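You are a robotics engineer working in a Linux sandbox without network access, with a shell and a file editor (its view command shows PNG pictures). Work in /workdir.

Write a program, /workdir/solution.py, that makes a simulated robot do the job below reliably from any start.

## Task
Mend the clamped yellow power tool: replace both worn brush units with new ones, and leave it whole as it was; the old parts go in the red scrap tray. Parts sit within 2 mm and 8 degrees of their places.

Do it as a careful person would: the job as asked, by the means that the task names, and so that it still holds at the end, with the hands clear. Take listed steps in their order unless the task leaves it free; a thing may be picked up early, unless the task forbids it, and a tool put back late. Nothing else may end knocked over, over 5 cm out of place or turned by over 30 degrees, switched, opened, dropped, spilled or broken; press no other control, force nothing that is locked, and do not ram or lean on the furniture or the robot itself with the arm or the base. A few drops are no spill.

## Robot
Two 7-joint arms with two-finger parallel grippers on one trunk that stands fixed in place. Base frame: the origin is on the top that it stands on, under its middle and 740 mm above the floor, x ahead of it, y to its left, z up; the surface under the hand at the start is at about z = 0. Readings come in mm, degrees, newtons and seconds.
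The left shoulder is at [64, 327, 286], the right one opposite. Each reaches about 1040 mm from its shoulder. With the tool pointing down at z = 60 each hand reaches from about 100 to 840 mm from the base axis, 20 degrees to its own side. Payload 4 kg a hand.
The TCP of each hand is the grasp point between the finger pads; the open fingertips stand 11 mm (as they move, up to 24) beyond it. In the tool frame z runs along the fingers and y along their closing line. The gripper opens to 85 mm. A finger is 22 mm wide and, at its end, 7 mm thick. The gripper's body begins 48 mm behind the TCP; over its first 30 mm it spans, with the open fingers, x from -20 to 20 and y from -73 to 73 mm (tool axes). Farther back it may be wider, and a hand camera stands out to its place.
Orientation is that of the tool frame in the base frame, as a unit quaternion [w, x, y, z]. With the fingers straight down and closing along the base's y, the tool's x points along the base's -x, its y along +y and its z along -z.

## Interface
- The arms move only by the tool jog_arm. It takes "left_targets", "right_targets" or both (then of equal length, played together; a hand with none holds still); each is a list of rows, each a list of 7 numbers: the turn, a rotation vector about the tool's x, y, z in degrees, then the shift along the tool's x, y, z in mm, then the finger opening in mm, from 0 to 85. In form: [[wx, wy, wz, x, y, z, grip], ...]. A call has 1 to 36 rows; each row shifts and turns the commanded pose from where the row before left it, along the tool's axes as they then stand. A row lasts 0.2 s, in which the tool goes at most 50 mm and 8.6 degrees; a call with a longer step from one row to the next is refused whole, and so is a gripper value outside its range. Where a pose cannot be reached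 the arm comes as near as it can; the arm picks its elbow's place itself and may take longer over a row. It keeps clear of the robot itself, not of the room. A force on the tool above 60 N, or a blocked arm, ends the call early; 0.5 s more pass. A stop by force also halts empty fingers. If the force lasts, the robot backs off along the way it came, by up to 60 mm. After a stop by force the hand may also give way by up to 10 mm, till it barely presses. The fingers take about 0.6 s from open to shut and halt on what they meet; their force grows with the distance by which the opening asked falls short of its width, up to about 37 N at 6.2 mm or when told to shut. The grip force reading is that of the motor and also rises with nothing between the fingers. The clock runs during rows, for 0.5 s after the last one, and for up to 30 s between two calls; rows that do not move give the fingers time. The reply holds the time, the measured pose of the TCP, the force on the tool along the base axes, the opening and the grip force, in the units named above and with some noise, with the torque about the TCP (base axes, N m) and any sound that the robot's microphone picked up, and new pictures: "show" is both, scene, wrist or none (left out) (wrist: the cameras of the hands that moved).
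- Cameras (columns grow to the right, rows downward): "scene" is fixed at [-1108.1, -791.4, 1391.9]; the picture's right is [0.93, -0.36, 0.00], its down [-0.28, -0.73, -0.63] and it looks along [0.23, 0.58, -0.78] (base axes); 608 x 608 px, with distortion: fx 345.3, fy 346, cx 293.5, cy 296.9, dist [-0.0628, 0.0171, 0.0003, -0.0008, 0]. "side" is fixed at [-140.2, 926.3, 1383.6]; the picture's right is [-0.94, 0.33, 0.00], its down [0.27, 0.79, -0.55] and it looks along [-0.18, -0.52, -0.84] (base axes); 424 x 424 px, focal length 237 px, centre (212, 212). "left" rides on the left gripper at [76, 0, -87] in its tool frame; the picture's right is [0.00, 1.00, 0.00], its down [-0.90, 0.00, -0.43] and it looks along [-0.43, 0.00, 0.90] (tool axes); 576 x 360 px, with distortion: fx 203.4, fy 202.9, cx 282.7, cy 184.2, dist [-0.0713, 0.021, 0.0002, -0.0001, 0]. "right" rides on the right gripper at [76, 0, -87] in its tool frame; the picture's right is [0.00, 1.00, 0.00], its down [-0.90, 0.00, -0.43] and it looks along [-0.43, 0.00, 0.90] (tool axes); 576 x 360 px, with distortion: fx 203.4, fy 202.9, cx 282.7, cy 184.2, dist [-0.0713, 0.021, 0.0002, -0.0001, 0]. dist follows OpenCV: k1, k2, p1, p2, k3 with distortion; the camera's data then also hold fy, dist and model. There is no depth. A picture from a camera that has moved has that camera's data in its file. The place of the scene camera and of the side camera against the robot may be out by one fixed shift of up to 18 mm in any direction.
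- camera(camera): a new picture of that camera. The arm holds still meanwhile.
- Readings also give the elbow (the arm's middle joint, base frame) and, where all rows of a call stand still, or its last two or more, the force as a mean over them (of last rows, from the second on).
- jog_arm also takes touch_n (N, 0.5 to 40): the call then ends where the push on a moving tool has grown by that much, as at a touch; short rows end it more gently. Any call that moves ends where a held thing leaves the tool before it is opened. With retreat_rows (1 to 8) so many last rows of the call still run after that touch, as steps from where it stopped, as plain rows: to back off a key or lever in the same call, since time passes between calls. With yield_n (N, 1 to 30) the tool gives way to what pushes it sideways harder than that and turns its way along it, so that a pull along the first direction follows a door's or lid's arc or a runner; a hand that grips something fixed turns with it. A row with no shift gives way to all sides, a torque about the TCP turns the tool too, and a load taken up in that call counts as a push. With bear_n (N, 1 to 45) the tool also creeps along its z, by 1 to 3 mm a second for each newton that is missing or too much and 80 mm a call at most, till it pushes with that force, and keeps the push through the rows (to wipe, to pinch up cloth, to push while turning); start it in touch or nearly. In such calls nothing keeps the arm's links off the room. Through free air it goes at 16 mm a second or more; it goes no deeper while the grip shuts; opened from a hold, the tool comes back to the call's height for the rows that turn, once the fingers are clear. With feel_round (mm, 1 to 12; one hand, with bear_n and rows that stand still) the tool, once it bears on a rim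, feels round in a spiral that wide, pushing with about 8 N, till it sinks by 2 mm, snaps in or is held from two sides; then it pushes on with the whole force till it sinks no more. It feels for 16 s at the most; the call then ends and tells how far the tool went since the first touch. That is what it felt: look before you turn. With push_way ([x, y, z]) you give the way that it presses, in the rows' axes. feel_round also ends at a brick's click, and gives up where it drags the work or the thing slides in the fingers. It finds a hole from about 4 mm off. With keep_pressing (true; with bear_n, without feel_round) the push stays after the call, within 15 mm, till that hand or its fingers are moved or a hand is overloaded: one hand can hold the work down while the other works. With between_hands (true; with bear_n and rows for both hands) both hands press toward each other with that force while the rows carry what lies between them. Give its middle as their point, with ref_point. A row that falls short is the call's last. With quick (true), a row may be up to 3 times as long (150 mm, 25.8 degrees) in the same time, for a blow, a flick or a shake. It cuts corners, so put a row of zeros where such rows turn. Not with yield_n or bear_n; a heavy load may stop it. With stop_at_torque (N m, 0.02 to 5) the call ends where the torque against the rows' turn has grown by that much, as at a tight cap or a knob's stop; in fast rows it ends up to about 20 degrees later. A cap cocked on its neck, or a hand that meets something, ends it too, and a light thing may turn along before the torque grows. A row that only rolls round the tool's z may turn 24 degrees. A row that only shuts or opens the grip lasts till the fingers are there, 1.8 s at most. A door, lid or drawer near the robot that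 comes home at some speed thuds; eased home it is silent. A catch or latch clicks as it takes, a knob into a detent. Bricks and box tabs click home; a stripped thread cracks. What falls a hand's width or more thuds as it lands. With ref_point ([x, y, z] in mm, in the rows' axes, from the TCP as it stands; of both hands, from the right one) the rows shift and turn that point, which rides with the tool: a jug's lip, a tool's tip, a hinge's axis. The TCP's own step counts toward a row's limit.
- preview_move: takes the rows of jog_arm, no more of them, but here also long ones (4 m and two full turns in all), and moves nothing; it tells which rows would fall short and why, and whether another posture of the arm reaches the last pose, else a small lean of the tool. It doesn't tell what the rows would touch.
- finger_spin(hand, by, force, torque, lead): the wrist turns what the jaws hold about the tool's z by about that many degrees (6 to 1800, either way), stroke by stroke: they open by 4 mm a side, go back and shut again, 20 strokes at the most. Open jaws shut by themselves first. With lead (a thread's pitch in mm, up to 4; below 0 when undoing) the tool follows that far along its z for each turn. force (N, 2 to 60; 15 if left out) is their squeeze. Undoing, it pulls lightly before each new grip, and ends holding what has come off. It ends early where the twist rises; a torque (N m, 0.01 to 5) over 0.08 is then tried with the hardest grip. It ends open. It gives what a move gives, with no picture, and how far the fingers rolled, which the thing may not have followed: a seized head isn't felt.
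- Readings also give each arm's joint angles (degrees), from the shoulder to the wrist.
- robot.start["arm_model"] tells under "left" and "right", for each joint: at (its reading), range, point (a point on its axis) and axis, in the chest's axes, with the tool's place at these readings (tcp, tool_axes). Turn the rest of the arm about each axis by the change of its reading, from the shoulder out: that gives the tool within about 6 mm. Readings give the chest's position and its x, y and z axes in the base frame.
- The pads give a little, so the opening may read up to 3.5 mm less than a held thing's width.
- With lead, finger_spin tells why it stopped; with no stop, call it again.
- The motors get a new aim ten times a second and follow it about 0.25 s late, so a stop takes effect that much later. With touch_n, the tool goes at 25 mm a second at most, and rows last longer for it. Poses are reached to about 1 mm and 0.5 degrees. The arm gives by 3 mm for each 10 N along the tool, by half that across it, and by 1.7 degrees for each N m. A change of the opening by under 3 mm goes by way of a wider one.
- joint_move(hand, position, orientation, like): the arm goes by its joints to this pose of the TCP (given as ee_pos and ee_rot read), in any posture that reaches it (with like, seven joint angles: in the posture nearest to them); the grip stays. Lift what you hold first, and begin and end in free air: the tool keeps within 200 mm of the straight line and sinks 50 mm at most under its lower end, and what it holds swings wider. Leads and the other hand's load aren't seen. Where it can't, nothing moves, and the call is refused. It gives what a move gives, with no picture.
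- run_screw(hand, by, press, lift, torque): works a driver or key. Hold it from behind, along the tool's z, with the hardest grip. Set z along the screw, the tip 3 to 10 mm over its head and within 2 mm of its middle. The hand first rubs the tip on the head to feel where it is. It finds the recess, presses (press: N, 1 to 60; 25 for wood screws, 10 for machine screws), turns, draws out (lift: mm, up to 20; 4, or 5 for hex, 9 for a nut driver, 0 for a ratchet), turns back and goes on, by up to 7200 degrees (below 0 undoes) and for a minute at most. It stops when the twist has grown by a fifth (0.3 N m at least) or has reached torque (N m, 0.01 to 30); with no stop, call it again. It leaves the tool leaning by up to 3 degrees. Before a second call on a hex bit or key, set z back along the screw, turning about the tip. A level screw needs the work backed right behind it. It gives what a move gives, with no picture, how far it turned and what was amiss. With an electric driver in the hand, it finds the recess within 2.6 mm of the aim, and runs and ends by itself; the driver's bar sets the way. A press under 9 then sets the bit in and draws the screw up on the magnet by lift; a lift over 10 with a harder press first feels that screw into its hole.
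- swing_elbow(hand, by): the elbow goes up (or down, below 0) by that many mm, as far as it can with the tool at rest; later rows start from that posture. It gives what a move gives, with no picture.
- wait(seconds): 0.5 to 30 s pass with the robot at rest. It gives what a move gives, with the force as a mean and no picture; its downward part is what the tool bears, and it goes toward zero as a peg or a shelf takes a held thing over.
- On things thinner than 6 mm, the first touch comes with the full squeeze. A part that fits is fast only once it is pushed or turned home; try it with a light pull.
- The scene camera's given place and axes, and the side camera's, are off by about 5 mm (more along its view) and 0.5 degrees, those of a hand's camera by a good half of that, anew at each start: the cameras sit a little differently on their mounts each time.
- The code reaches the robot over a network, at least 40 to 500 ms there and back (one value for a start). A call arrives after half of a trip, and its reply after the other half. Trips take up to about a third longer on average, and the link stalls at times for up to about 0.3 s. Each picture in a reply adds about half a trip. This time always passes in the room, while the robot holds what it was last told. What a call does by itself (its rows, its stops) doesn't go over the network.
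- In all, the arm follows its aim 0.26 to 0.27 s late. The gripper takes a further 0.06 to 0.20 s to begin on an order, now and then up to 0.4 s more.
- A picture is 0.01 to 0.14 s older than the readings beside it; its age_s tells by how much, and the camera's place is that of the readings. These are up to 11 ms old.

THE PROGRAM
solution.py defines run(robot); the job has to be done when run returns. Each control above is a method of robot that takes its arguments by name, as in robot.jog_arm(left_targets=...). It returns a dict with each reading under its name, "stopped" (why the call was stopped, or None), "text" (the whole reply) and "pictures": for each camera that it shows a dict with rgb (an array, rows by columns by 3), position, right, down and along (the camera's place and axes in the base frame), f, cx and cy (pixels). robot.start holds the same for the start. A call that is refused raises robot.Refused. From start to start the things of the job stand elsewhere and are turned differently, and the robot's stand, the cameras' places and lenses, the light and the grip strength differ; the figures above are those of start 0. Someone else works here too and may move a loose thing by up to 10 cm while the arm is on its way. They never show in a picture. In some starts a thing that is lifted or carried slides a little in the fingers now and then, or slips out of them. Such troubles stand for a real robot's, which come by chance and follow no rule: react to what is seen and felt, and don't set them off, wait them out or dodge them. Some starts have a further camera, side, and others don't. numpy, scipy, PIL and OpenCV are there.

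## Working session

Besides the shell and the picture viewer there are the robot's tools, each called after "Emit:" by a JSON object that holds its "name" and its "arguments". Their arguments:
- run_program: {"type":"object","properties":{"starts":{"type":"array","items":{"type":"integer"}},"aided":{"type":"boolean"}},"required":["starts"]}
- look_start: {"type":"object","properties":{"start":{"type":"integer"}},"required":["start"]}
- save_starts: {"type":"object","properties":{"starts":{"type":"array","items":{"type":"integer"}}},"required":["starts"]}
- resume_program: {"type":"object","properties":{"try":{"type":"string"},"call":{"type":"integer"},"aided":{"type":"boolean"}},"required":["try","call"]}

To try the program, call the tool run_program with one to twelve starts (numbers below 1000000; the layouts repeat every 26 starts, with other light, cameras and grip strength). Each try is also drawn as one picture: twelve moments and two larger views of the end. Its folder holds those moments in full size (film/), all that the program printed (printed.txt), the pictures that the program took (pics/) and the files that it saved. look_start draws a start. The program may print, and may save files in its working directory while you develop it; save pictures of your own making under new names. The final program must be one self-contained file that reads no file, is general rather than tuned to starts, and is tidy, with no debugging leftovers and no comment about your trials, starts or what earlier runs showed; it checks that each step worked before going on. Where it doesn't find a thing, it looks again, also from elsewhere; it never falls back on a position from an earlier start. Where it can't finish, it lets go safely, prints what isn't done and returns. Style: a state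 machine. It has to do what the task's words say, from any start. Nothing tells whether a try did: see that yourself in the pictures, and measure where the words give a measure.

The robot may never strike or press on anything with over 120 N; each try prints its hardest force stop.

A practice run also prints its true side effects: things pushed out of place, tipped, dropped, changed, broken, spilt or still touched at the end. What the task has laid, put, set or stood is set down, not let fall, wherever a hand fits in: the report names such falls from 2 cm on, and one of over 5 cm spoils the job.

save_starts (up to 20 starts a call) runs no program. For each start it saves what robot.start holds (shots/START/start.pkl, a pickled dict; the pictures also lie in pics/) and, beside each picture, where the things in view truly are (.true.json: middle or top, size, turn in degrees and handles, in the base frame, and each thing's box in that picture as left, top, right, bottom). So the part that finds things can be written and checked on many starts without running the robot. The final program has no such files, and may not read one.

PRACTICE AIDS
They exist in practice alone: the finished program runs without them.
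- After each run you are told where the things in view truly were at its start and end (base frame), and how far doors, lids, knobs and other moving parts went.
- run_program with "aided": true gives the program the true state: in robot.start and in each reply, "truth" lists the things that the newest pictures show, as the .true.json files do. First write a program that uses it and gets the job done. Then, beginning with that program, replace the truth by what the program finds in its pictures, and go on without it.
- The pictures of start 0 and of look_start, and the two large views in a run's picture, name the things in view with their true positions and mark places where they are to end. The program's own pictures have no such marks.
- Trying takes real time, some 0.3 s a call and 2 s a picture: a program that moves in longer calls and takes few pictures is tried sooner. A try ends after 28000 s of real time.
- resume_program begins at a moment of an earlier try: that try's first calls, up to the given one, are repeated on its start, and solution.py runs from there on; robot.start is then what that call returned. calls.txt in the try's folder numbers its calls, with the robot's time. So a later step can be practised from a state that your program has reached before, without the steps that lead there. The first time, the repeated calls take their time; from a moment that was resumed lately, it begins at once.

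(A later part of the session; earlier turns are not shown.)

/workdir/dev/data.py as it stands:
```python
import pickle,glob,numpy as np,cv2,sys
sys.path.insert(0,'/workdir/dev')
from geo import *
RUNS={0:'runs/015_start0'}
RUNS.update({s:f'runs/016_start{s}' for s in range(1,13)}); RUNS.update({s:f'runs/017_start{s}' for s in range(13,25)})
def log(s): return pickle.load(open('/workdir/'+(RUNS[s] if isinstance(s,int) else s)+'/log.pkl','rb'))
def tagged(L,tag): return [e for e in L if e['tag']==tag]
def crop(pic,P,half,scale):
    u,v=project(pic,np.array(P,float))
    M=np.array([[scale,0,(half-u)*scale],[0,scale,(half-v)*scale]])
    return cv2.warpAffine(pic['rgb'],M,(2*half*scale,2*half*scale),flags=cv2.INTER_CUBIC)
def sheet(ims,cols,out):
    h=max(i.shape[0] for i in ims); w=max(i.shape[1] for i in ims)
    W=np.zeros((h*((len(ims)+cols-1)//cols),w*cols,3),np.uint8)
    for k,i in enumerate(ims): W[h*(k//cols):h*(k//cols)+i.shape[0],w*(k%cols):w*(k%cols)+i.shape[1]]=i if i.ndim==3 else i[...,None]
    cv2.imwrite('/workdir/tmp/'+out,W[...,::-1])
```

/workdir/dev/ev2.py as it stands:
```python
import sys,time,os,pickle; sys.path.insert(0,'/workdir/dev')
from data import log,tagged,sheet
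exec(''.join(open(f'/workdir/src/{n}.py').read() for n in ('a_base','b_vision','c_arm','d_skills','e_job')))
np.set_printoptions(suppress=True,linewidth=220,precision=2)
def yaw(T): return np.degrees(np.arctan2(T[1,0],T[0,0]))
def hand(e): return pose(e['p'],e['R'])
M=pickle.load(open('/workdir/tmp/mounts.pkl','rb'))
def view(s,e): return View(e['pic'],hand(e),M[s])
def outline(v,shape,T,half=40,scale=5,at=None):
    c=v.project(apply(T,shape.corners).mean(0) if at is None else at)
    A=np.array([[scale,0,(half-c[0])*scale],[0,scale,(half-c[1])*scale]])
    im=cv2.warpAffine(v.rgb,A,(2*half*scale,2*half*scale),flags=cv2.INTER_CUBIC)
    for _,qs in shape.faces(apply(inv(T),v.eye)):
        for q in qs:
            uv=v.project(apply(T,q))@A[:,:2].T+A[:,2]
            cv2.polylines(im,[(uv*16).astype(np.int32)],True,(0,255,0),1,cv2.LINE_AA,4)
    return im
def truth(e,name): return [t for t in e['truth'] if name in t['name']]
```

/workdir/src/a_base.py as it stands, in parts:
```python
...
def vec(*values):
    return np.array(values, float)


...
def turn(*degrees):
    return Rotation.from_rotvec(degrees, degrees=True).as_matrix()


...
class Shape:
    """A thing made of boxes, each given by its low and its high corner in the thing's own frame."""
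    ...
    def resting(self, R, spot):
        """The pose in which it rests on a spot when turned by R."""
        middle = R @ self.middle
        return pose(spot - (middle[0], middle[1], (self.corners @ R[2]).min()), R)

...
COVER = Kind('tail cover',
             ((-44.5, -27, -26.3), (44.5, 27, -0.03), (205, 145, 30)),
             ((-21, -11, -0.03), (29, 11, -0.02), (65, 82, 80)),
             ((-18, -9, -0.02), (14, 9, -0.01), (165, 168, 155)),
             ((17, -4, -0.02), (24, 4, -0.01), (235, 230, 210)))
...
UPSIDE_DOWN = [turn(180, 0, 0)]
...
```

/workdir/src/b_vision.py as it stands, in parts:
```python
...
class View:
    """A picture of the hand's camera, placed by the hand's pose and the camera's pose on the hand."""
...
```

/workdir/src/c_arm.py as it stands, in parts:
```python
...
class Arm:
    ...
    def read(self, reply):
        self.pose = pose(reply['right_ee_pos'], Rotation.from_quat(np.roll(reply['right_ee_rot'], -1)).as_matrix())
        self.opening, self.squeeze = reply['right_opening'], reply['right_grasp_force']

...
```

```bash
cd /workdir; cat src/e_job.py; cat dev/build.sh; cat /tmp/t11.py
```

```text
# ---------------------------------------------------------------- the job

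# Poses of the tool, in the cover's frame, that show the grinder from many sides.
SIGHTS = [pose((5, -40, 90), turn(0, 0, 90) @ ON_TOP),
          pose((50, -40, 80), turn(0, 20, 0) @ turn(0, 0, 90) @ ON_TOP),
          pose((-35, 0, 90), ON_TOP),
          pose((-50, 0, 70), turn(0, -15, 0) @ ON_TOP),
          pose((0, 0, 41), ON_TOP)]
OVER_TAIL = pose((-35, 0, 68), ON_TOP)
PARKING = vec(310, -320, 0)     # things are set aside on bare bench near here, in front of the right shoulder
MOST_STEPS, MOST_TROUBLES = 90, 12


class Job(Skills):
    """The state machine. Each state is a method; next_state picks the one that the job's status calls for."""

    def __init__(self, robot):
        super().__init__(robot)
        self.failures = (Trouble, robot.Refused)
        self.overview = None                # views of the bench from high above
        self.calibrated = False
        self.shut = None                    # the shut cover's pose as it looks from the hand that grips it
        self.cover = 'shut'                 # shut, astray, parked or on
        self.pockets = ['worn', 'worn']     # worn, empty, loose, jammed or new
        self.scrapped, self.lost = 0, 0     # worn units seen in the tray, and those not found again
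        self.soot = 0                       # the area that the former fill
        self.checks = []                    # states that are due as soon as the hand is empty
        self.regrip = False                 # what is held has to be set down and taken anew
        self.laid = None                    # the kind and the pose of a thing laid down on its way to upright
        self.stuck = False                  # the arm has found no way on from where it is

    def run(self):
        troubles = 0
        for _ in range(MOST_STEPS):
            state = self.next_state()
            if state is None or troubles > MOST_TROUBLES:
                break
            try:
                state()
            except self.failures as trouble:
                print(f'{state.__name__}: {trouble}')
                troubles += 4 if isinstance(trouble, NotFound) else 1
                self.stuck = isinstance(trouble, OutOfReach)
                if isinstance(trouble, Slipped):
                    self.note_slip(trouble.kind)
        self.leave()
        self.report()

    def next_state(self):
        load, mended = self.arm.load, self.pockets == ['new', 'new']
        if self.stuck:
            return self.retreat
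        if not self.calibrated:
            return self.find_grinder if self.home is None else self.survey
        if load is COVER:
            return self.close_cover if mended and not self.regrip else self.set_aside
        if load is NEW:
            return self.set_aside if self.regrip else self.seat_unit
        if load is WORN:
            return self.scrap_unit
        if self.laid:
            return self.take_again
        if not mended and self.cover != 'parked':
            return self.open_cover if self.cover == 'shut' else self.fetch_cover
        if 'loose' in self.pockets:
            return self.press_unit
        if self.checks:
            return self.checks[0]
        if self.scrapped + self.lost + self.pockets.count('worn') < 2:
            return self.gather_unit
        if 'worn' in self.pockets or 'jammed' in self.pockets:
            return self.pull_unit
        if not mended:
            return self.fetch_unit
        return {'parked': self.fetch_cover, 'astray': self.fetch_cover, 'on': self.press_cover}.get(self.cover)

    def note_slip(self, kind):
        below = apply(self.arm.pose @ self.arm.held, kind.middle) * (1, 1, 0)
        self.places[kind].insert(0, below)
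        if kind is COVER:
            self.cover = 'astray'
            on_grinder = below + (0, 0, TAIL_LEVEL)
            if GRINDER.distance(apply(inv(self.home), on_grinder)) < 10:
                self.places[COVER].insert(0, on_grinder)
        elif kind is NEW:
            self.checks = [self.check_pockets]

    # ------------------------------------------------------------ states

    def retreat(self):
        """Goes back to where the hand last looked from, and each further time to an earlier such place."""
        while self.stuck and self.trail:
            T = self.trail.pop()
            if max(gap(T, self.arm.aim)) > 10 and self.fits(T):
                with contextlib.suppress(OutOfReach):
                    self.go([T])
                    self.stuck = False
        self.stuck = False

    def find_grinder(self):
        for views in filter(None, map(self.views_from, HIGH_LOOKOUTS)):
            for _, rough in scan(views[0], COVER, TAIL_LEVEL, 0.42)[:4]:
                for _, T in match(views[0], COVER, COVER.spot(rough), 15, 0.42, yaw_step=5, stances=UPRIGHT)[:1]:
                    T, explained = refine(views, COVER, T, (4, 4, 0, 0, 0, 5))
                    if explained > 0.85:
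                        self.home, self.bench, self.overview = T, Bench(views, T), views
                        return
        raise NotFound('the grinder is not to be seen')

    def survey(self):
        """Looks at the grinder from many sides, which calibrates the camera and shows the spares and the tray."""
        near, back = self.views_from(self.home @ sight for sight in SIGHTS), self.views_from(BACK_LOOKOUT)
        mount, support = calibrate(self.overview + near + back, self.arm.mount)
        home, explained = refine(near + back, COVER, self.home, (4, 4, 3, 0, 0, 3))
        if support < 100 or explained < 0.85:
            self.home = None
            raise Trouble('the views of the grinder do not agree')
        self.arm.mount, self.home, self.calibrated = mount, home, True
        for kind in NEW, TRAY:
            self.places[kind] = self.suggested(self.overview[:1] + back, kind)
        self.untouched = self.overview + back

    def open_cover(self):
        arm, grip = self.arm, cover_grips(self.home)[0]
        self.go([self.home @ grip.tool], 30, opening=85)
        self.reach_for(COVER, self.home, grip, 30)
        self.seize(COVER, self.home, grip)
        self.shut = self.cover_in_hand()
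        self.cover, self.checks = 'astray', [self.check_pockets]
        arm.move(raised(arm.aim, 14), pace=3)
        arm.move(raised(arm.aim, 20), pace=8)

    def cover_in_hand(self):
        arm = self.arm
        T, explained = refine([arm.look()], COVER, arm.pose @ arm.held, (3, 1, 3, 3, 3, 2))
        if explained < 0.7 or np.greater(gap(T, arm.pose @ arm.held), (12, 10)).any():
            self.regrip = True
            raise Trouble('the cover sits badly in the fingers')
        arm.held = inv(arm.pose) @ T
        return T

    def set_aside(self):
        """Stands what is held on bare bench; if this grip doesn't allow that, it is laid ready for another."""
        def handy(T):
            return tilt(T) < 1 or any(self.fits(T @ grip.tool) for grip in righting_grips(kind, T))

        arm, kind = self.arm, self.arm.load
        spots = Bench.SPOTS[::8, ::8].reshape(-1, 3)
        room = np.minimum(self.bench.room[::8, ::8].ravel(), AHEAD - spots[:, 0])
        for taken in self.places[COVER][:self.cover == 'parked'] + self.places[NEW] + self.misses:
            room = np.minimum(room, norm((spots - taken)[:, :2], axis=1) - 30)
        merit = np.minimum(room, 90) - 0.1 * norm(spots - PARKING, axis=1)
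        goals = []
        for stance, spot in itertools.product(ANY_SIDE, spots[np.argsort(-merit)[:4]]):
            places = [kind.resting(self.home[:3, :3] @ turn(0, 0, yaw) @ stance, spot) for yaw in (0, 90, 180, 270)]
            tools = [tool for T in places if slant(tool := T @ inv(arm.held)) < 52 and self.fits(tool) and handy(T)]
            goals += sorted(tools, key=lambda tool: gap(tool, arm.aim)[1])
        T = self.set_down(goals)
        self.places[kind].insert(0, kind.spot(T))
        if tilt(T) > 45:
            self.laid = kind, T
        elif kind is COVER:
            self.cover = 'parked'

    def take_again(self):
        (kind, T), self.laid = self.laid, None
        self.pick_up(kind, T, righting_grips(kind, T))

    def check_pockets(self):
        view = self.look_from([self.home @ OVER_TAIL])
        for index, pocket in enumerate(POCKETS):
            seen = content(view, self.home, pocket)
            if seen != 'new':
                self.pockets[index] = seen
            elif self.pockets[index] not in ('new', 'jammed'):
                self.pockets[index] = 'loose'
        self.checks.pop(0)

    def pull_unit(self):
        index = next(index for index, state in enumerate(self.pockets) if state in ('worn', 'jammed'))
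        kind, pocket = WORN if self.pockets[index] == 'worn' else NEW, self.home @ POCKETS[index]
        grips = sorted(pocket_grips(), key=lambda grip: gap(pocket @ grip.tool, pose(R=DOWN))[1])
        grip = grips[self.go([pocket @ grip.tool for grip in grips], 20, opening=30)]
        self.checks = [self.check_pockets]
        self.reach_for(kind, pocket, grip, 20)
        self.seize(kind, pocket, grip)
        self.pockets[index], self.regrip = 'empty', True
        if kind is WORN:
            self.checks.insert(0, self.check_tray)
        self.arm.move(raised(self.arm.aim, 15), pace=3)

    def scrap_unit(self):
        arm = self.arm
        view, (tray, *_) = self.locate(TRAY)
        taken = soot(view, tray)
        spots = [TRAY.spot(tray) + (shift, 0, TRAY_FLOOR) for shift in (17, -17)]
        spot = min(spots, key=lambda spot: (self.missed(spot, 20), (norm(taken - spot, axis=1) < 20).sum() // 50))
        goals = []
        for T in leanings(pose(spot, DOWN), (0, 14, 26, 34)):
            middle, lowest = apply(T @ arm.held, WORN.middle), apply(T, arm.outline())[:, 2].min()
            goals.append(pose(spot - (*middle[:2], lowest)) @ T)
        self.set_down(list(filter(self.fits, goals)))

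    def check_tray(self):
        view, (tray, *_) = self.locate(TRAY)
        area = len(soot(view, tray))
        if area > self.soot + 100:
            self.scrapped, self.soot = self.scrapped + 1, area
        self.checks.pop(0)

    def gather_unit(self):
        """Picks up a worn unit that is neither in its pocket nor in the tray."""
        try:
            _, (T, *_) = self.locate(WORN)
        except NotFound:
            self.lost += 1
            raise
        self.misses.append(WORN.spot(T))
        self.pick_up(WORN, T, scrap_grips(T))
        self.checks = [self.check_tray]

    def fetch_unit(self):
        self.take(NEW, hover=20)
        self.regrip = gap(self.arm.held, UNIT_GRIP)[1] > 1

    def seat_unit(self):
        arm, index = self.arm, self.pockets.index('empty')
        pocket = self.home @ POCKETS[index]
        self.go([pocket @ inv(arm.held)], 32)
        seen = inv(arm.pose) @ fit([arm.look()], NEW, arm.pose @ arm.held, (0, 0, 3, 6, 0, 0), margin=-1.5)[0]
        askew = gap(seen, arm.held)[1] > 2.5
        arm.held = seen if askew else pose(seen[:3, 3], arm.held[:3, :3])
        goal = pocket @ inv(arm.held)
        arm.move(raised(goal, 15), pace=5)
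        if arm.touch(raised(goal, -3), 6, pace=2) > 7:
            arm.back_off(1.5)
            arm.feel_round()
        if arm.pose[2, 3] > goal[2, 3] + 4:
            self.regrip = True
            arm.back_off(15, pace=4)
            raise Trouble('the new unit did not go into its pocket')
        arm.touch(raised(arm.aim, -5), 10, pace=1)
        arm.set_fingers(28)
        self.pockets[index] = 'loose'
        arm.back_off(15)

    def press_unit(self):
        """Presses a unit home, and tells by its height whether it is."""
        index = self.pockets.index('loose')
        goals = [raised(self.home @ POCKETS[index] @ grip.tool, FINGERTIP - UNIT_GRIP[2, 3]) for grip in pocket_grips()]
        proud = self.press(sorted(goals, key=lambda T: gap(T, self.arm.aim)[1]), 12)
        self.pockets[index] = 'jammed' if proud > 1.8 else 'new' if proud > -2.5 else 'empty'
        self.checks = [self.check_pockets]
        if self.pockets[index] != 'new':
            raise Trouble(f'the new unit is {proud:+.1f} mm off its seat')

    def fetch_cover(self):
        self.cover = 'astray'
        self.take(COVER, hover=45)
        self.regrip = gap(self.arm.held, COVER_GRIP)[1] > 20

    def close_cover(self):
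        """Lowers the cover along the housing's edge and pushes it till it snaps."""
        def tool(back, up):
            return self.shut @ pose((-back, 0, up)) @ inv(arm.held)

        arm = self.arm
        self.go([tool(5, 0)], 40)
        self.cover_in_hand()
        arm.move(tool(1, 26), pace=5)
        if arm.touch(tool(0, 8), 5, pace=3) > 3 or arm.touch(tool(0, -8), 15, pace=1.5) > 11:
            self.regrip = True
            arm.move(tool(0, 35), pace=4)
            raise Trouble('the cover did not go down on its rim')
        arm.set_fingers(74)
        self.cover, self.places[COVER] = 'on', [COVER.spot(self.home)]
        arm.back_off(35)

    def press_cover(self):
        """Presses the cover home, and tells by its height and by sight whether it is."""
        proud = self.press([self.home @ pose((0, 0, FINGERTIP - COVER_CROWN), ON_TOP)], 15)
        seen, explained = refine([self.look_from([self.home @ OVER_TAIL])], COVER, self.home, (3, 3, 0, 0, 0, 3))
        if abs(proud) > 1.5 or explained < 0.8 or max(gap(seen, self.home)) > 1.5:
            self.cover = 'astray'
            raise Trouble('the cover is not flush')
        self.cover = 'shut'

    # ------------------------------------------------------------ the end

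    def leave(self):
        """Sets down whatever is still held and takes the hand clear."""
        arm = self.arm
        if arm.load:
            with contextlib.suppress(*self.failures):
                self.set_aside()
        with contextlib.suppress(*self.failures):
            if arm.load:
                arm.touch(raised(arm.aim, -arm.aim[2, 3]), 3)
                arm.let_go()
            self.go(HIGH_LOOKOUTS[0])
            arm.set_fingers(85)

    def report(self):
        undone = [what for what, left in (
            (f'{2 - self.scrapped} worn unit(s) not in the scrap tray', self.scrapped < 2),
            (f"{2 - self.pockets.count('new')} new unit(s) not seated", self.pockets != ['new', 'new']),
            ('the cover is not shut', self.cover != 'shut')) if left]
        print('Not done: ' + '; '.join(undone) if undone else
              'Done: both brush units are new, the worn ones are in the scrap tray and the cover is shut.')


def run(robot):
    Job(robot).run()
#!/bin/bash
cd /workdir
cat src/a_base.py src/b_vision.py src/c_arm.py src/d_skills.py src/e_job.py > solution.py
for f in "$@"; do cat dev/$f.py >> solution.py; done
python3 -m pyflakes solution.py 2>/dev/null; python3 -m py_compile solution.py && wc -l solution.py
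exec(open('/workdir/dev/ev2.py').read())
import glob
for d in ['runs/027_start22','runs/024_start25','runs/024_start22','runs/024_start23','runs/023_start5','runs/023_start0','runs/023_start7','runs/023_start9']:
    L=log(d); prev=None; n=0
    for i,e in enumerate(L):
        t=truth(e,'tail cover')
        if e['tag']!='fetch_cover' or not t or e['p'][2]>130: continue
        t=t[0]; v=View(e['pic'],hand(e),e['mount']); sp=vec(*t['centre'][:2],0)
        if norm(sp[:2]-e['p'][:2])>80: continue
        a=match(v,COVER,sp,14,0.2,stances=UPRIGHT); b=match(v,COVER,sp,14,0.2,stances=UPSIDE_DOWN)
        s=f"{d[5:]} {i} z{e['p'][2]:.0f} true {t['centre']} y{t['yaw']} t{t['tilt']} up {a[0][0] if a else 0:.2f} down {b[0][0] if b else 0:.2f}"
        if t['tilt']>90 and b:
            T,q=refine([v]+([prev] if prev else []),COVER,b[0][1],(3,3,3,0,0,8)); s+=f' fit {apply(T,COVER.middle).round(1)} {yaw(T):.0f} q{q:.2f}'
        print(s); prev=v; n+=1
        if n>3: break
```

```bash
cd /workdir; cat dev/ev2.py; cat dev/trace.py; cat dev/mkdrop.py; time python3 /tmp/t11.py 2>&1 | head -20
```

```text
import sys,time,os,pickle; sys.path.insert(0,'/workdir/dev')
from data import log,tagged,sheet
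exec(''.join(open(f'/workdir/src/{n}.py').read() for n in ('a_base','b_vision','c_arm','d_skills','e_job')))
np.set_printoptions(suppress=True,linewidth=220,precision=2)
def yaw(T): return np.degrees(np.arctan2(T[1,0],T[0,0]))
def hand(e): return pose(e['p'],e['R'])
M=pickle.load(open('/workdir/tmp/mounts.pkl','rb'))
def view(s,e): return View(e['pic'],hand(e),M[s])
def outline(v,shape,T,half=40,scale=5,at=None):
    c=v.project(apply(T,shape.corners).mean(0) if at is None else at)
    A=np.array([[scale,0,(half-c[0])*scale],[0,scale,(half-c[1])*scale]])
    im=cv2.warpAffine(v.rgb,A,(2*half*scale,2*half*scale),flags=cv2.INTER_CUBIC)
    for _,qs in shape.faces(apply(inv(T),v.eye)):
        for q in qs:
            uv=v.project(apply(T,q))@A[:,:2].T+A[:,2]
            cv2.polylines(im,[(uv*16).astype(np.int32)],True,(0,255,0),1,cv2.LINE_AA,4)
    return im
def truth(e,name): return [t for t in e['truth'] if name in t['name']]


# ================================================================ development trace (not part of the program)
import pickle as _pickle, time as _time, traceback as _tb
np.set_printoptions(suppress=True, linewidth=250, precision=2)
_F = open('log.txt', 'w'); _LOG = []; _S = dict(state='', truth=[], t=0, n=0)
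def _p(*a): print(*a, file=_F, flush=True)
def _d(T): return f'{T[:3,3].round(1)} yaw {np.degrees(np.arctan2(T[1,0],T[0,0])):.1f} z{T[:3,2].round(2)}'
class _Proxy:
    def __init__(s, robot): s.r = robot; s.start = robot.start; s.Refused = robot.Refused; s.job = None; s.no = 0
    def preview_move(s, **k):
        rep = s.r.preview_move(**k); _S['n'] += 1
        if 'every row is in reach' not in rep['text']: s.no += 1; s.why = rep['text'][:160].replace('\n', ' ')
        return rep
    def jog_arm(s, **k):
        if s.no: _p('      previews refused', s.no, s.why); s.no = 0
        k = _meddle(s, k)
        rep = s.r.jog_arm(**k); _S['n'] += 1; _S['t'] = rep['time']
        T = pose(rep['right_ee_pos'], Rotation.from_quat(np.roll(rep['right_ee_rot'], -1)).as_matrix())
        heard = ' '.join(l for l in rep['text'].split('\n') if l.startswith('heard'))
        _p(f"   #{_S['n']} t{rep['time']:.0f} n{len(k['right_targets'])}", {a: b for a, b in k.items() if a != 'right_targets'} or '', _d(T), 'f', rep['right_force'], 'open', rep['right_opening'], rep['right_grasp_force'], (rep['stopped'] or '')[:40], heard)
        return rep
    def camera(s, **k):
        rep = s.r.camera(**k); _S['n'] += 1; a = s.job.arm
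        _LOG.append(dict(tag=_S['state'], pic=rep['pictures']['right'], p=a.pose[:3, 3], R=a.pose[:3, :3], mount=a.mount, held=a.held, truth=rep.get('truth', [])))
        _p('   look', len(_LOG) - 1, *[f"| {t['name'][:4]} {t.get('centre')} y{t.get('yaw')} t{t.get('tilt')}" for t in rep.get('truth', []) if 'brush' in t['name'] or 'cover' in t['name'] or 'red scrap' in t['name']])
        return rep
def _meddle(proxy, k): return k
def _spy(name, show):
    f = globals()[name]
    def g(*a, **k):
        r = f(*a, **k); line = show(r, *a)
        if line: _p('      ' + name, line)
        return r
    globals()[name] = g
_spy('fit', lambda r, views, shape, T, *a: f'{len(views)}v {_d(r[0])} q {r[1]:.2f} moved {(inv(T) @ r[0])[:3,3].round(1)}')
_spy('calibrate', lambda r, *a: f'{r[1]}')
_spy('content', lambda r, *a: r)
_spy('soot', lambda r, *a: f'{len(r)}')
_spy('match', lambda r, view, kind, spot, reach, *a: reach in (12, 14, 20, 60) and f'{kind.name} ' + ' | '.join(f'{l:.2f} {_d(T)}' for l, T in r[:4]) or '')
_spy('scan', lambda r, view, kind, *a: f'{kind.name} ' + ' | '.join(f'{l:.2f} {T[:2,3].round()}' for l, T in r[:6]))
_spy('changes', lambda r, a, b, kind: f'{kind.name} ' + ' '.join(str(s[:2].round()) for s in r))
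def run(robot):
    proxy = _Proxy(robot); job = proxy.job = Job(proxy); t0 = _time.time()
    nxt, prs = job.next_state, job.press
    def next_state():
        st = nxt(); _S['state'] = st.__name__ if st else 'end'
        _p(f"== {_S['state']} cover={job.cover} {job.pockets} scrapped={job.scrapped} real {_time.time() - t0:.0f}", ' '.join(k.name[:4] + str(np.round(v)[:, :2].astype(int).tolist()).replace(' ', '') for k, v in job.places.items() if v))
        return st
    def press(*a):
        r = prs(*a); _p(f'      proud {r:.2f}'); return r
    sug = job.suggested
    def suggested(*a):
        r = sug(*a); _p('      suggested', a[1].name, *[s[:2].round() for s in r]); return r
    job.next_state, job.press, job.suggested = next_state, press, suggested
    _setup(job)
    try: job.run()
    except Exception: _p(_tb.format_exc()); print(_tb.format_exc()[-600:])
    finally: _pickle.dump(_LOG, open('log.pkl', 'wb'))
def _setup(job): pass
"""usage: mkdrop.py "{start: [(state, test), ...]}" -> dev/drop.py"""
import sys, pickle
D = eval(sys.argv[1]); tab = []
for s, d in D.items():
    st = pickle.load(open(f'/workdir/shots/{s}/start.pkl', 'rb'))
    tab.append((list(map(float, st['left_ee_pos'])) + list(map(float, st['right_ee_pos'])), d))
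open('/workdir/dev/drop.py', 'w').write(f'''

_DROPS = {tab!r}
def _setup(job):
    st = job.arm.robot.start; key = vec(*st['left_ee_pos'], *st['right_ee_pos'])
    best = min(_DROPS, key=lambda d: norm(key - d[0]))
    _S['job'] = job; _S['drops'] = list(best[1]) if norm(key - best[0]) < 3 else []; _p('drops', _S['drops'])
def _meddle(proxy, k):
    arm = _S['job'].arm; rows = k['right_targets']
    if arm.load and _S['drops'] and _S['drops'][0][0] == _S['state']:
        test = _S['drops'][0][1]; T = arm.aim
        for i, r in enumerate(rows):
            T = T @ pose(r[3:6], turn(*r[:3])); x, y, z = T[:3, 3]
            if eval(test):
                _S['drops'].pop(0); _p('   DROP at', T[:3, 3].round()); g = rows[0][6]
                wide = min(85, arm.opening + 9); z6 = [0] * 6
                more = [r[:6] + [wide] for r in rows[i:i + 1]]
                return dict(right_targets=(rows[:i] + more + [z6 + [wide]] * 3 + [z6 + [g]] * 5)[:36])
    return k
''')
027_start22 10 z95 true [272.0, -58.0, 12.0] y-139.0 t180 up 0.48 down 0.70 fit [280.2 -56.6 -11.9] 40 q0.41
027_start22 12 z96 true [272.0, -58.0, 12.0] y-139.0 t180 up 0.63 down 0.77 fit [287.  -55.6 -11.9] 43 q0.24
027_start22 13 z67 true [272.0, -58.0, 12.0] y-139.0 t180 up 0.50 down 0.74 fit [275.3 -64.   -4.7] 42 q0.28
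027_start22 14 z95 true [272.0, -58.0, 12.0] y-139.0 t180 up 0.63 down 0.78 fit [276.4 -64.7  -4.8] 42 q0.26
024_start25 27 z95 true [317.0, -325.0, 12.0] y-179.0 t0 up 0.94 down 0.58
024_start25 28 z68 true [317.0, -325.0, 12.0] y-179.0 t0 up 0.85 down 0.52
024_start25 29 z20 true [317.0, -325.0, 12.0] y-179.0 t0 up 0.76 down 0.47
024_start25 32 z75 true [252.0, -55.0, 12.0] y-108.0 t180 up 0.54 down 0.56 fit [253.3 -58.5   6.8] 71 q-0.20
024_start22 12 z79 true [303.0, -61.0, 12.0] y-15.0 t0 up 0.86 down 0.55
024_start22 13 z67 true [303.0, -61.0, 12.0] y-15.0 t0 up 0.89 down 0.57
024_start22 14 z78 true [303.0, -61.0, 12.0] y-15.0 t0 up 0.86 down 0.56
024_start22 15 z66 true [303.0, -61.0, 12.0] y-15.0 t0 up 0.90 down 0.58
024_start23 10 z95 true [232.0, -170.0, 18.0] y-144.0 t7 up 0.82 down 0.51
024_start23 11 z67 true [232.0, -170.0, 18.0] y-144.0 t7 up 0.80 down 0.50
024_start23 12 z27 true [232.0, -170.0, 18.0] y-144.0 t7 up 0.75 down 0.49
024_start23 30 z95 true [320.0, -323.0, 12.0] y179.0 t0 up 0.95 down 0.57
023_start5 27 z95 true [316.0, -324.0, 12.0] y-180.0 t0 up 0.95 down 0.57
023_start5 36 z75 true [231.0, -340.0, 12.0] y179.0 t0 up 0.92 down 0.49
023_start5 37 z76 true [231.0, -340.0, 12.0] y179.0 t0 up 0.92 down 0.49
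023_start5 38 z76 true [231.0, -340.0, 12.0] y179.0 t0 up 0.91 down 0.49
real	0m12.198s
user	0m20.323s
sys	0m0.344s
```

```bash
cd /workdir; ls runs; sed -n 1,140p runs/027_start22/log.txt | cut -c1-200
```

```text
002_start1
004_start16
005_start16
006_start16
007_start16
008_start16
009_start16
010_start16
011_start16
012_start16
013_start16
014_start16
015_start0
016_start1
016_start10
016_start11
016_start12
016_start2
016_start3
016_start4
016_start5
016_start6
016_start7
016_start8
016_start9
017_start13
017_start14
017_start15
017_start16
017_start17
017_start18
017_start19
017_start20
017_start21
017_start22
017_start23
017_start24
018_start21
019_start1
020_start1
021_start3
022_start16
022_start21
022_start3
022_start6
023_start0
023_start10
023_start11
023_start14
023_start2
023_start20
023_start21
023_start4
023_start5
023_start7
023_start8
023_start9
024_start1
024_start12
024_start13
024_start15
024_start17
024_start18
024_start19
024_start22
024_start23
024_start24
024_start25
024_start3
025_start130
025_start157
025_start184
025_start211
026_start1
026_start12
026_start13
026_start17
026_start19
026_start3
027_start10
027_start14
027_start2
027_start22
027_start5
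027_start8
drops [('set_aside', 'y<-50')]
== find_grinder cover=shut ['worn', 'worn'] scrapped=0 real 0 
   #2 t2 n7  [374.9  26.4 329.6] yaw 180.0 z[ 0.  0. -1.] f [0.4, -0.9, 0.2] open 85.4 0.0  
   #3 t5 n9  [230.1  19.9 330.2] yaw 180.0 z[ 0.  0. -1.] f [0.1, -0.1, -0.1] open 85.4 0.0  
   look 0 | tail [151.0, 5.0, 68.0] y-90.0 t0 | red  [31.0, -210.0, 11.0] y-93.0 t0
   #6 t8 n7  [230.7 -60.1 329.7] yaw 180.0 z[ 0.  0. -1.] f [0.3, 0.5, 0.3] open 85.4 0.0  
   look 1 | tail [151.0, 5.0, 68.0] y-90.0 t0 | red  [31.0, -210.0, 11.0] y-93.0 t0
      scan tail cover 0.68 [147.   3.] | 0.49 [147.  87.]
      fit 2v [148.7   5.   82.3] yaw 89.9 z[0. 0. 1.] q 0.97 moved [1.9 1.1 0. ]
== survey cover=shut ['worn', 'worn'] scrapped=0 real 14 
   #9 t11 n7  [188.8  10.9 330.1] yaw 180.0 z[ 0.  0. -1.] f [0.3, 0.1, 0.3] open 85.4 0.0  
   #10 t19 n33 {'touch_n': 8} [187.5  10.  171.2] yaw 180.0 z[ 0.  0. -1.] f [0.3, 0.0, 0.4] open 85.4 0.1  
   look 2 | tail [151.0, 5.0, 68.0] y-90.0 t0 | red  [31.0, -210.0, 11.0] y-93.0 t0
   #13 t22 n7  [188.8  55.7 171.4] yaw 179.8 z[-0.   -0.34 -0.94] f [0.1, 0.1, -0.7] open 85.4 0.1  
   #14 t23 n4 {'touch_n': 8} [188.5  54.9 161.4] yaw 179.8 z[-0.   -0.34 -0.94] f [0.6, 0.1, -1.0] open 85.4 0.0  
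   look 3 | tail [151.0, 5.0, 68.0] y-90.0 t0 | red  [31.0, -210.0, 11.0] y-93.0 t0
   #17 t25 n4  [188.5  54.8 172.1] yaw 179.8 z[-0.   -0.34 -0.94] f [-0.3, -0.1, 0.4] open 85.4 0.1  
   #18 t29 n16  [149.  -29.4 172. ] yaw 90.1 z[ 0. -0. -1.] f [0.5, 0.5, -1.2] open 85.4 0.1  
   look 4 | tail [151.0, 5.0, 68.0] y-90.0 t0 | red  [31.0, -210.0, 11.0] y-93.0 t0
   #21 t32 n7  [148.9 -44.4 172.4] yaw 90.0 z[ 0.    0.25 -0.97] f [-0.6, -0.1, 0.0] open 85.4 0.1  
   #22 t34 n6 {'touch_n': 8} [148.7 -44.9 152.5] yaw 90.0 z[ 0.    0.25 -0.97] f [0.0, -0.1, 0.0] open 85.4 0.1  
   look 5 | new  [-3.0, 154.0, 17.0] y-92.0 t0 | tail [151.0, 5.0, 68.0] y-90.0 t0 | red  [31.0, -210.0, 11.0] y-93.0 t0
   #25 t36 n7  [149.    4.9 152.5] yaw 90.0 z[ 0.  0. -1.] f [-0.5, 1.2, -0.3] open 85.4 0.0  
   #26 t39 n8 {'touch_n': 8} [149.    4.3 122.9] yaw 90.0 z[ 0.  0. -1.] f [-0.6, -1.0, -0.4] open 85.4 0.1  
   look 6 | tail [151.0, 5.0, 68.0] y-90.0 t0 | red  [31.0, -210.0, 11.0] y-93.0 t0
   #29 t42 n7  [149.    5.1 215.3] yaw 90.0 z[ 0.  0. -1.] f [0.5, 0.1, 0.7] open 85.4 0.1  
   #30 t46 n16  [115.7 -10.4 214.3] yaw 1.2 z[-0.25  0.17 -0.95] f [-0.3, 0.2, 0.7] open 85.4 0.0  
   look 7 | new  [-3.0, 154.0, 17.0] y-92.0 t0 | new  [-1.0, 198.0, 17.0] y-84.0 t0 | tail [151.0, 5.0, 68.0] y-90.0 t0 | red  [31.0, -210.0, 11.0] y-93.0 t0
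   #33 t48 n7  [115.4  74.9 214.4] yaw 0.0 z[-0.26  0.01 -0.97] f [0.1, 0.7, -0.2] open 85.4 0.0  
   look 8 | new  [-3.0, 154.0, 17.0] y-92.0 t0 | new  [-1.0, 198.0, 17.0] y-84.0 t0 | tail [151.0, 5.0, 68.0] y-90.0 t0 | red  [31.0, -210.0, 11.0] y-93.0 t0
      calibrate 2350
      fit 7v [150.9   5.6  82.1] yaw 90.1 z[0. 0. 1.] q 0.96 moved [ 0.6 -2.3 -0.2]
      scan new brush unit 0.66 [106.  95.] | 0.64 [475. 339.] | 0.58 [194.  95.] | 0.57 [397. 332.] | 0.57 [116. 167.] | 0.55 [119.  17.]
      scan new brush unit 0.64 [ -5. 199.] | 0.62 [ -4. 154.] | 0.57 [107. 144.] | 0.57 [187. 101.] | 0.56 [159. 137.]
      scan new brush unit 0.72 [188.  90.] | 0.64 [ -6. 197.] | 0.61 [ -8. 154.] | 0.51 [111. 104.] | 0.50 [160. 104.] | 0.50 [101. 169.]
      suggested new brush unit [ -5. 197.] [ -3. 154.]
      scan scrap tray 
      scan scrap tray 0.77 [  29. -210.]
      scan scrap tray 0.79 [  32. -207.]
      suggested scrap tray [  32. -207.]
== open_cover cover=shut ['worn', 'worn'] scrapped=0 real 96 new [[-5,197],[-3,154]] scra[[32,-207]]
   #36 t70 n16  [151.5   5.5 215. ] yaw 89.8 z[-0. -0. -1.] f [-1.0, 0.0, -0.1] open 85.4 0.1  
   #37 t75 n23 {'touch_n': 8} [151.1   5.6 108.1] yaw 89.8 z[-0. -0. -1.] f [0.2, -1.1, 0.6] open 85.4 0.0  
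   #38 t78 n9 {'touch_n': 4} [151.    5.7  78.1] yaw 90.2 z[-0. -0. -1.] f [0.3, 0.1, -0.6] open 85.4 0.0  
   #39 t79 n3  [150.9   5.8  78.1] yaw 90.2 z[-0. -0. -1.] f [0.2, -0.1, -0.7] open 57.9 39.5  
   #40 t80 n2  [150.9   5.8  78.1] yaw 90.2 z[-0. -0. -1.] f [0.3, 0.1, -0.4] open 57.9 39.7  
   look 9 | tail [151.0, 5.0, 68.0] y-90.0 t0 | red  [31.0, -210.0, 11.0] y-93.0 t0
      fit 1v [150.9   6.3  82.9] yaw 89.7 z[ 0.03 -0.01  1.  ] q 0.88 moved [ 0.6 -0.   0.8]
   #42 t83 n6  [151.4   5.6  92.2] yaw 90.2 z[-0. -0. -1.] f [0.2, 0.1, -0.9] open 57.9 39.8  heard: pop
   #43 t85 n5  [151.4   5.6 112.3] yaw 90.2 z[-0. -0. -1.] f [0.2, -0.8, 0.4] open 57.9 39.8  
== set_aside cover=astray ['worn', 'worn'] scrapped=0 real 143 new [[-5,197],[-3,154]] scra[[32,-207]]
   #45 t86 n4  [151.5   5.3 128.9] yaw 90.2 z[-0. -0. -1.] f [0.6, 0.4, 0.1] open 57.9 40.0  
   DROP at [179. -54. 128.]
   #46 t90 n10  [179.1 -55.3 128.1] yaw 75.0 z[-0. -0. -1.] f [-0.4, 0.1, -0.5] open 44.8 0.1  
== fetch_cover cover=astray ['worn', 'worn'] scrapped=0 real 151 tail[[179,-55]] new [[-5,197],[-3,154]] scra[[32,-207]]
   #48 t94 n18  [214.2 -53.4 128.1] yaw 179.9 z[-0.  0. -1.] f [-0.3, 0.0, -0.4] open 44.8 0.0  
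   #49 t96 n8 {'touch_n': 8} [213.8 -54.5  94.8] yaw 179.9 z[-0.  0. -1.] f [-0.2, 0.5, -0.1] open 44.8 0.1  
   look 10 | tail [272.0, -58.0, 12.0] y-139.0 t180 | worn [168.0, 17.0, 59.0] y-90.0 t0 | worn [134.0, 17.0, 59.0] y90.0 t0 | red  [31.0, -210.0, 11.0] y-93.0 t0
      match tail cover 
      match tail cover 
   #52 t100 n8  [213.7 -53.5 219.9] yaw 179.9 z[-0.  0. -1.] f [1.0, 0.7, 0.5] open 44.8 0.0  
   look 11 | tail [272.0, -58.0, 12.0] y-139.0 t180 | worn [168.0, 17.0, 59.0] y-90.0 t0 | worn [134.0, 17.0, 59.0] y90.0 t0 | red  [31.0, -210.0, 11.0] y-93.0 t0
      scan tail cover 0.61 [269. -63.] | 0.50 [157. 189.]
      suggested tail cover [269. -63.]
   #55 t103 n7  [304.4 -62.1 219.1] yaw 179.9 z[-0.  0. -1.] f [0.1, -0.2, -0.5] open 44.8 0.1  
   #56 t109 n27 {'touch_n': 8} [304.1 -62.5  96.2] yaw 179.9 z[-0.  0. -1.] f [0.8, 0.9, 0.1] open 44.8 0.1  
   look 12 | tail [272.0, -58.0, 12.0] y-139.0 t180 | red  [31.0, -210.0, 11.0] y-93.0 t0
      match tail cover 0.61 [265.1 -62.8  26.3] yaw -135.0 z[0. 0. 1.]
   #59 t111 n4  [304.  -62.2 110.5] yaw 179.9 z[-0.  0. -1.] f [-0.3, 1.0, -0.7] open 44.8 0.0  
   #60 t113 n3  [304.  -62.1 110.4] yaw 179.9 z[-0.  0. -1.] f [0.0, 0.6, -0.2] open 71.8 0.1  
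   #61 t115 n10  [264.9 -62.1 110.5] yaw -135.1 z[ 0.   -0.01 -1.  ] f [-0.9, 0.2, 0.1] open 71.8 0.1  
   #62 t118 n10 {'touch_n': 8} [265.8 -62.9  67. ] yaw -135.2 z[ 0.   -0.01 -1.  ] f [-0.3, 0.1, -1.1] open 71.8 0.2  
   look 13 | tail [272.0, -58.0, 12.0] y-139.0 t180 | worn [168.0, 17.0, 59.0] y-90.0 t0 | worn [134.0, 17.0, 59.0] y90.0 t0 | red  [31.0, -210.0, 11.0] y-93.0 t0
      match tail cover 
== fetch_cover cover=astray ['worn', 'worn'] scrapped=0 real 196 tail[[265,-63]] new [[-5,197],[-3,154]] scra[[32,-207]]
   #65 t120 n5  [265.6 -62.7  95.3] yaw -135.2 z[-0. -0. -1.] f [-0.3, -0.5, 0.2] open 71.8 0.0  
   #66 t123 n10  [299.7 -62.8  95. ] yaw 179.9 z[ 0. -0. -1.] f [-0.1, 0.3, 0.1] open 71.8 0.0  
   look 14 | tail [272.0, -58.0, 12.0] y-139.0 t180 | red  [31.0, -210.0, 11.0] y-93.0 t0
      match tail cover 0.60 [265.1 -62.8  26.3] yaw -135.0 z[0. 0. 1.]
      match tail cover 0.60 [265.1 -62.8  26.3] yaw -135.0 z[0. 0. 1.]
   #69 t126 n4  [300.3 -62.6 110.3] yaw 179.9 z[ 0. -0. -1.] f [-1.0, -0.3, -0.3] open 71.8 0.1  
   #70 t128 n10  [265.2 -63.  110.2] yaw -135.2 z[ 0.  0. -1.] f [0.0, 0.0, 0.1] open 71.8 0.0  
   #71 t131 n10 {'touch_n': 8} [265.1 -63.2  67.3] yaw -134.7 z[-0.  0. -1.] f [-0.2, -0.1, 0.5] open 71.8 0.1  
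   look 15 | tail [272.0, -58.0, 12.0] y-139.0 t180 | worn [168.0, 17.0, 59.0] y-90.0 t0 | worn [134.0, 17.0, 59.0] y90.0 t0 | red  [31.0, -210.0, 11.0] y-93.0 t0
      match tail cover 
== fetch_cover cover=astray ['worn', 'worn'] scrapped=0 real 216 tail[[265,-63]] new [[-5,197],[-3,154]] scra[[32,-207]]
   #74 t134 n6  [265.2 -62.9 110.3] yaw -134.7 z[-0.  0. -1.] f [0.2, -0.4, 0.5] open 71.8 0.1  
   #75 t136 n10  [299.9 -62.4 109.9] yaw -180.0 z[ 0. -0. -1.] f [0.6, -0.1, -0.3] open 71.8 0.0  
   #76 t138 n5 {'touch_n': 8} [300.2 -62.7  95.2] yaw -180.0 z[ 0. -0. -1.] f [0.6, 0.3, 0.1] open 71.8 0.0  
   look 16 | tail [272.0, -58.0, 12.0] y-139.0 t180 | red  [31.0, -210.0, 11.0] y-93.0 t0
      match tail cover 0.60 [265.1 -62.8  26.3] yaw -135.0 z[0. 0. 1.]
      match tail cover 0.60 [265.1 -62.8  26.3] yaw -135.0 z[0. 0. 1.]
   #79 t141 n8  [300.4 -63.4 220.9] yaw 180.0 z[ 0.  0. -1.] f [-0.4, 0.2, -0.2] open 71.8 0.0  
   look 17 | tail [272.0, -58.0, 12.0] y-139.0 t180 | worn [168.0, 17.0, 59.0] y-90.0 t0 | red  [31.0, -210.0, 11.0] y-93.0 t0
      scan tail cover 0.58 [268. -63.]
      suggested tail cover
   #82 t145 n8  [300.3 -63.5 330. ] yaw 180.0 z[ 0.  0. -1.] f [0.6, -0.2, 0.8] open 71.8 0.0  
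   #83 t146 n3  [300.3 -63.5 329.8] yaw 180.0 z[ 0.  0. -1.] f [0.4, 0.0, -0.1] open 85.2 0.1  
   #84 t148 n8  [229.6  20.4 329.8] yaw -180.0 z[ 0. -0. -1.] f [0.7, 0.5, 0.2] open 85.2 0.0  
   look 18 | tail [272.0, -58.0, 12.0] y-139.0 t180 | worn [168.0, 17.0, 59.0] y-90.0 t0 | worn [134.0, 17.0, 59.0] y90.0 t0 | red  [31.0, -210.0, 11.0] y-93.0 t0
   #87 t151 n7  [229.3 -60.  329.6] yaw 179.9 z[ 0. -0. -1.] f [0.0, -0.3, -0.1] open 85.2 0.0  
   look 19 | tail [272.0, -58.0, 12.0] y-139.0 t180 | worn [168.0, 17.0, 59.0] y-90.0 t0 | worn [134.0, 17.0, 59.0] y90.0 t0 | red  [31.0, -210.0, 11.0] y-93.0 t0
      scan tail cover 0.65 [271. -60.]
      changes tail cover [149.   1.] [274. -61.]
      scan tail cover 0.57 [270. -60.]
      changes tail cover [149.  17.] [274. -61.]
      suggested tail cover [270. -61.]
   #90 t156 n7  [305.1 -61.  330.3] yaw 180.0 z[ 0.  0. -1.] f [0.6, 0.1, 0.3] open 85.2 0.1  
   #91 t164 n36 {'touch_n': 8} [305.1 -60.8 152.6] yaw 180.0 z[-0. -0. -1.] f [0.0, -0.8, -0.6] open 85.2 0.0  
   #92 t167 n13 {'touch_n': 8} [305.  -60.5  95.4] yaw 180.0 z[ 0. -0. -1.] f [-0.2, -0.4, 0.3] open 85.2 0.1  
   look 20 | tail [272.0, -58.0, 12.0] y-139.0 t180 | red  [31.0, -210.0, 11.0] y-93.0 t0
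      match tail cover 0.62 [270.1 -61.1  26.3] yaw -135.0 z[0. 0. 1.]
      match tail cover 0.62 [270.1 -61.1  26.3] yaw -135.0 z[0. 0. 1.]
   #95 t170 n8  [304.5 -61.1 216. ] yaw 180.0 z[ 0.  0. -1.] f [-0.1, -0.3, -0.1] open 85.2 0.0  
   #96 t176 n27  [115.1 -10.1 215.3] yaw 1.5 z[-0.26  0.17 -0.95] f [1.0, -0.5, 0.1] open 85.2 0.0  
   look 21 | new  [-3.0, 154.0, 17.0] y-92.0 t0 | new  [-1.0, 198.0, 17.0] y-84.0 t0 | tail [272.0, -58.0, 12.0] y-139.0 t180 | worn [168.0, 17.0, 59.0] y-90.0 t0 | worn [134.0, 17.0, 59.0] y90.0 t0 |
   #99 t179 n7  [115.2  75.3 215.8] yaw -0.2 z[-0.26  0.01 -0.97] f [-0.7, -0.3, 0.2] open 85.2 0.0  
   look 22 | new  [-3.0, 154.0, 17.0] y-92.0 t0 | new  [-1.0, 198.0, 17.0] y-84.0 t0 | tail [272.0, -58.0, 12.0] y-139.0 t180 | worn [168.0, 17.0, 59.0] y-90.0 t0 | worn [134.0, 17.0, 59.0] y90.0 t0 |
      scan tail cover 
      changes tail cover [132.  15.]
      scan tail cover 
      changes tail cover [132. -20.]
      suggested tail cover
      previews refused 2 right hand would fall short: row 17, 18, 19 (row 17: joint 6, 7 at its end (1 is at the shoulder); short by 5.0 mm and 3.0 degrees; another posture of the arm r
   #104 t183 n8  [115.9  74.7 330.6] yaw 0.1 z[-0.26  0.   -0.97] f [0.4, 1.0, 0.5] open 85.2 0.0  
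   #105 t190 n27  [420.9  19.5 330.2] yaw 179.8 z[-0.01 -0.   -1.  ] f [0.3, -0.2, -0.6] open 85.2 0.0  
   look 23 | tail [272.0, -58.0, 12.0] y-139.0 t180
   #108 t192 n7  [420.2 -60.7 329.3] yaw 179.8 z[ 0.  0. -1.] f [0.1, 0.3, 0.3] open 85.2 0.0  
   look 24 | tail [272.0, -58.0, 12.0] y-139.0 t180
      scan tail cover 0.54 [274. -60.]
      scan tail cover 
      suggested tail cover
   #111 t198 n13  [ 251.  -290.1  330.3] yaw -179.7 z[ 0.  0. -1.] f [0.5, 0.5, 0.7] open 85.2 0.0  
   look 25 | tail [272.0, -58.0, 12.0] y-139.0 t180 | worn [168.0, 17.0, 59.0] y-90.0 t0 | worn [134.0, 17.0, 59.0] y90.0 t0 | red  [31.0, -210.0, 11.0] y-93.0 t0
   #114 t200 n7  [ 251.5 -370.2  329.7] yaw -179.7 z[ 0.  0. -1.] f [0.3, -0.5, 0.6] open 85.2 0.0  
   look 26 | tail [272.0, -58.0, 12.0] y-139.0 t180 | worn [168.0, 17.0, 59.0] y-90.0 t0 | worn [134.0, 17.0, 59.0] y90.0 t0
      scan tail cover 0.51 [270. -62.]
      scan tail cover 0.51 [272. -56.]
      suggested tail cover
   #117 t208 n23  [249.1 260.1 330. ] yaw -179.7 z[ 0.  0. -1.] f [-1.1, -0.8, -0.5] open 85.2 0.1  
```

```bash
cd /workdir; cat > /tmp/t12.py <<'E'
exec(open('/workdir/dev/ev2.py').read())
ims=[]
for d,idx in [('runs/027_start22',[10,12,13,14]),('runs/024_start25',[32,33])]:
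    L=log(d)
    for i in idx:
        e=L[i]; t=truth(e,'tail cover')
        if not t: continue
        t=t[0]; v=View(e['pic'],hand(e),e['mount'])
        T=COVER.resting(turn(0,0,t['yaw'])@UPSIDE_DOWN[0],vec(*t['centre'][:2],0))
        ims.append(outline(v,Shape(COVER.boxes[0]),T,half=85,scale=3))
while len(ims)<6: ims.append(ims[0]*0)
cv2.imwrite('/workdir/tmp/ud.png',np.vstack([np.hstack(ims[:3]),np.hstack(ims[3:6])])[...,::-1])
E
python3 /tmp/t12.py
```

```text
(no output)
```

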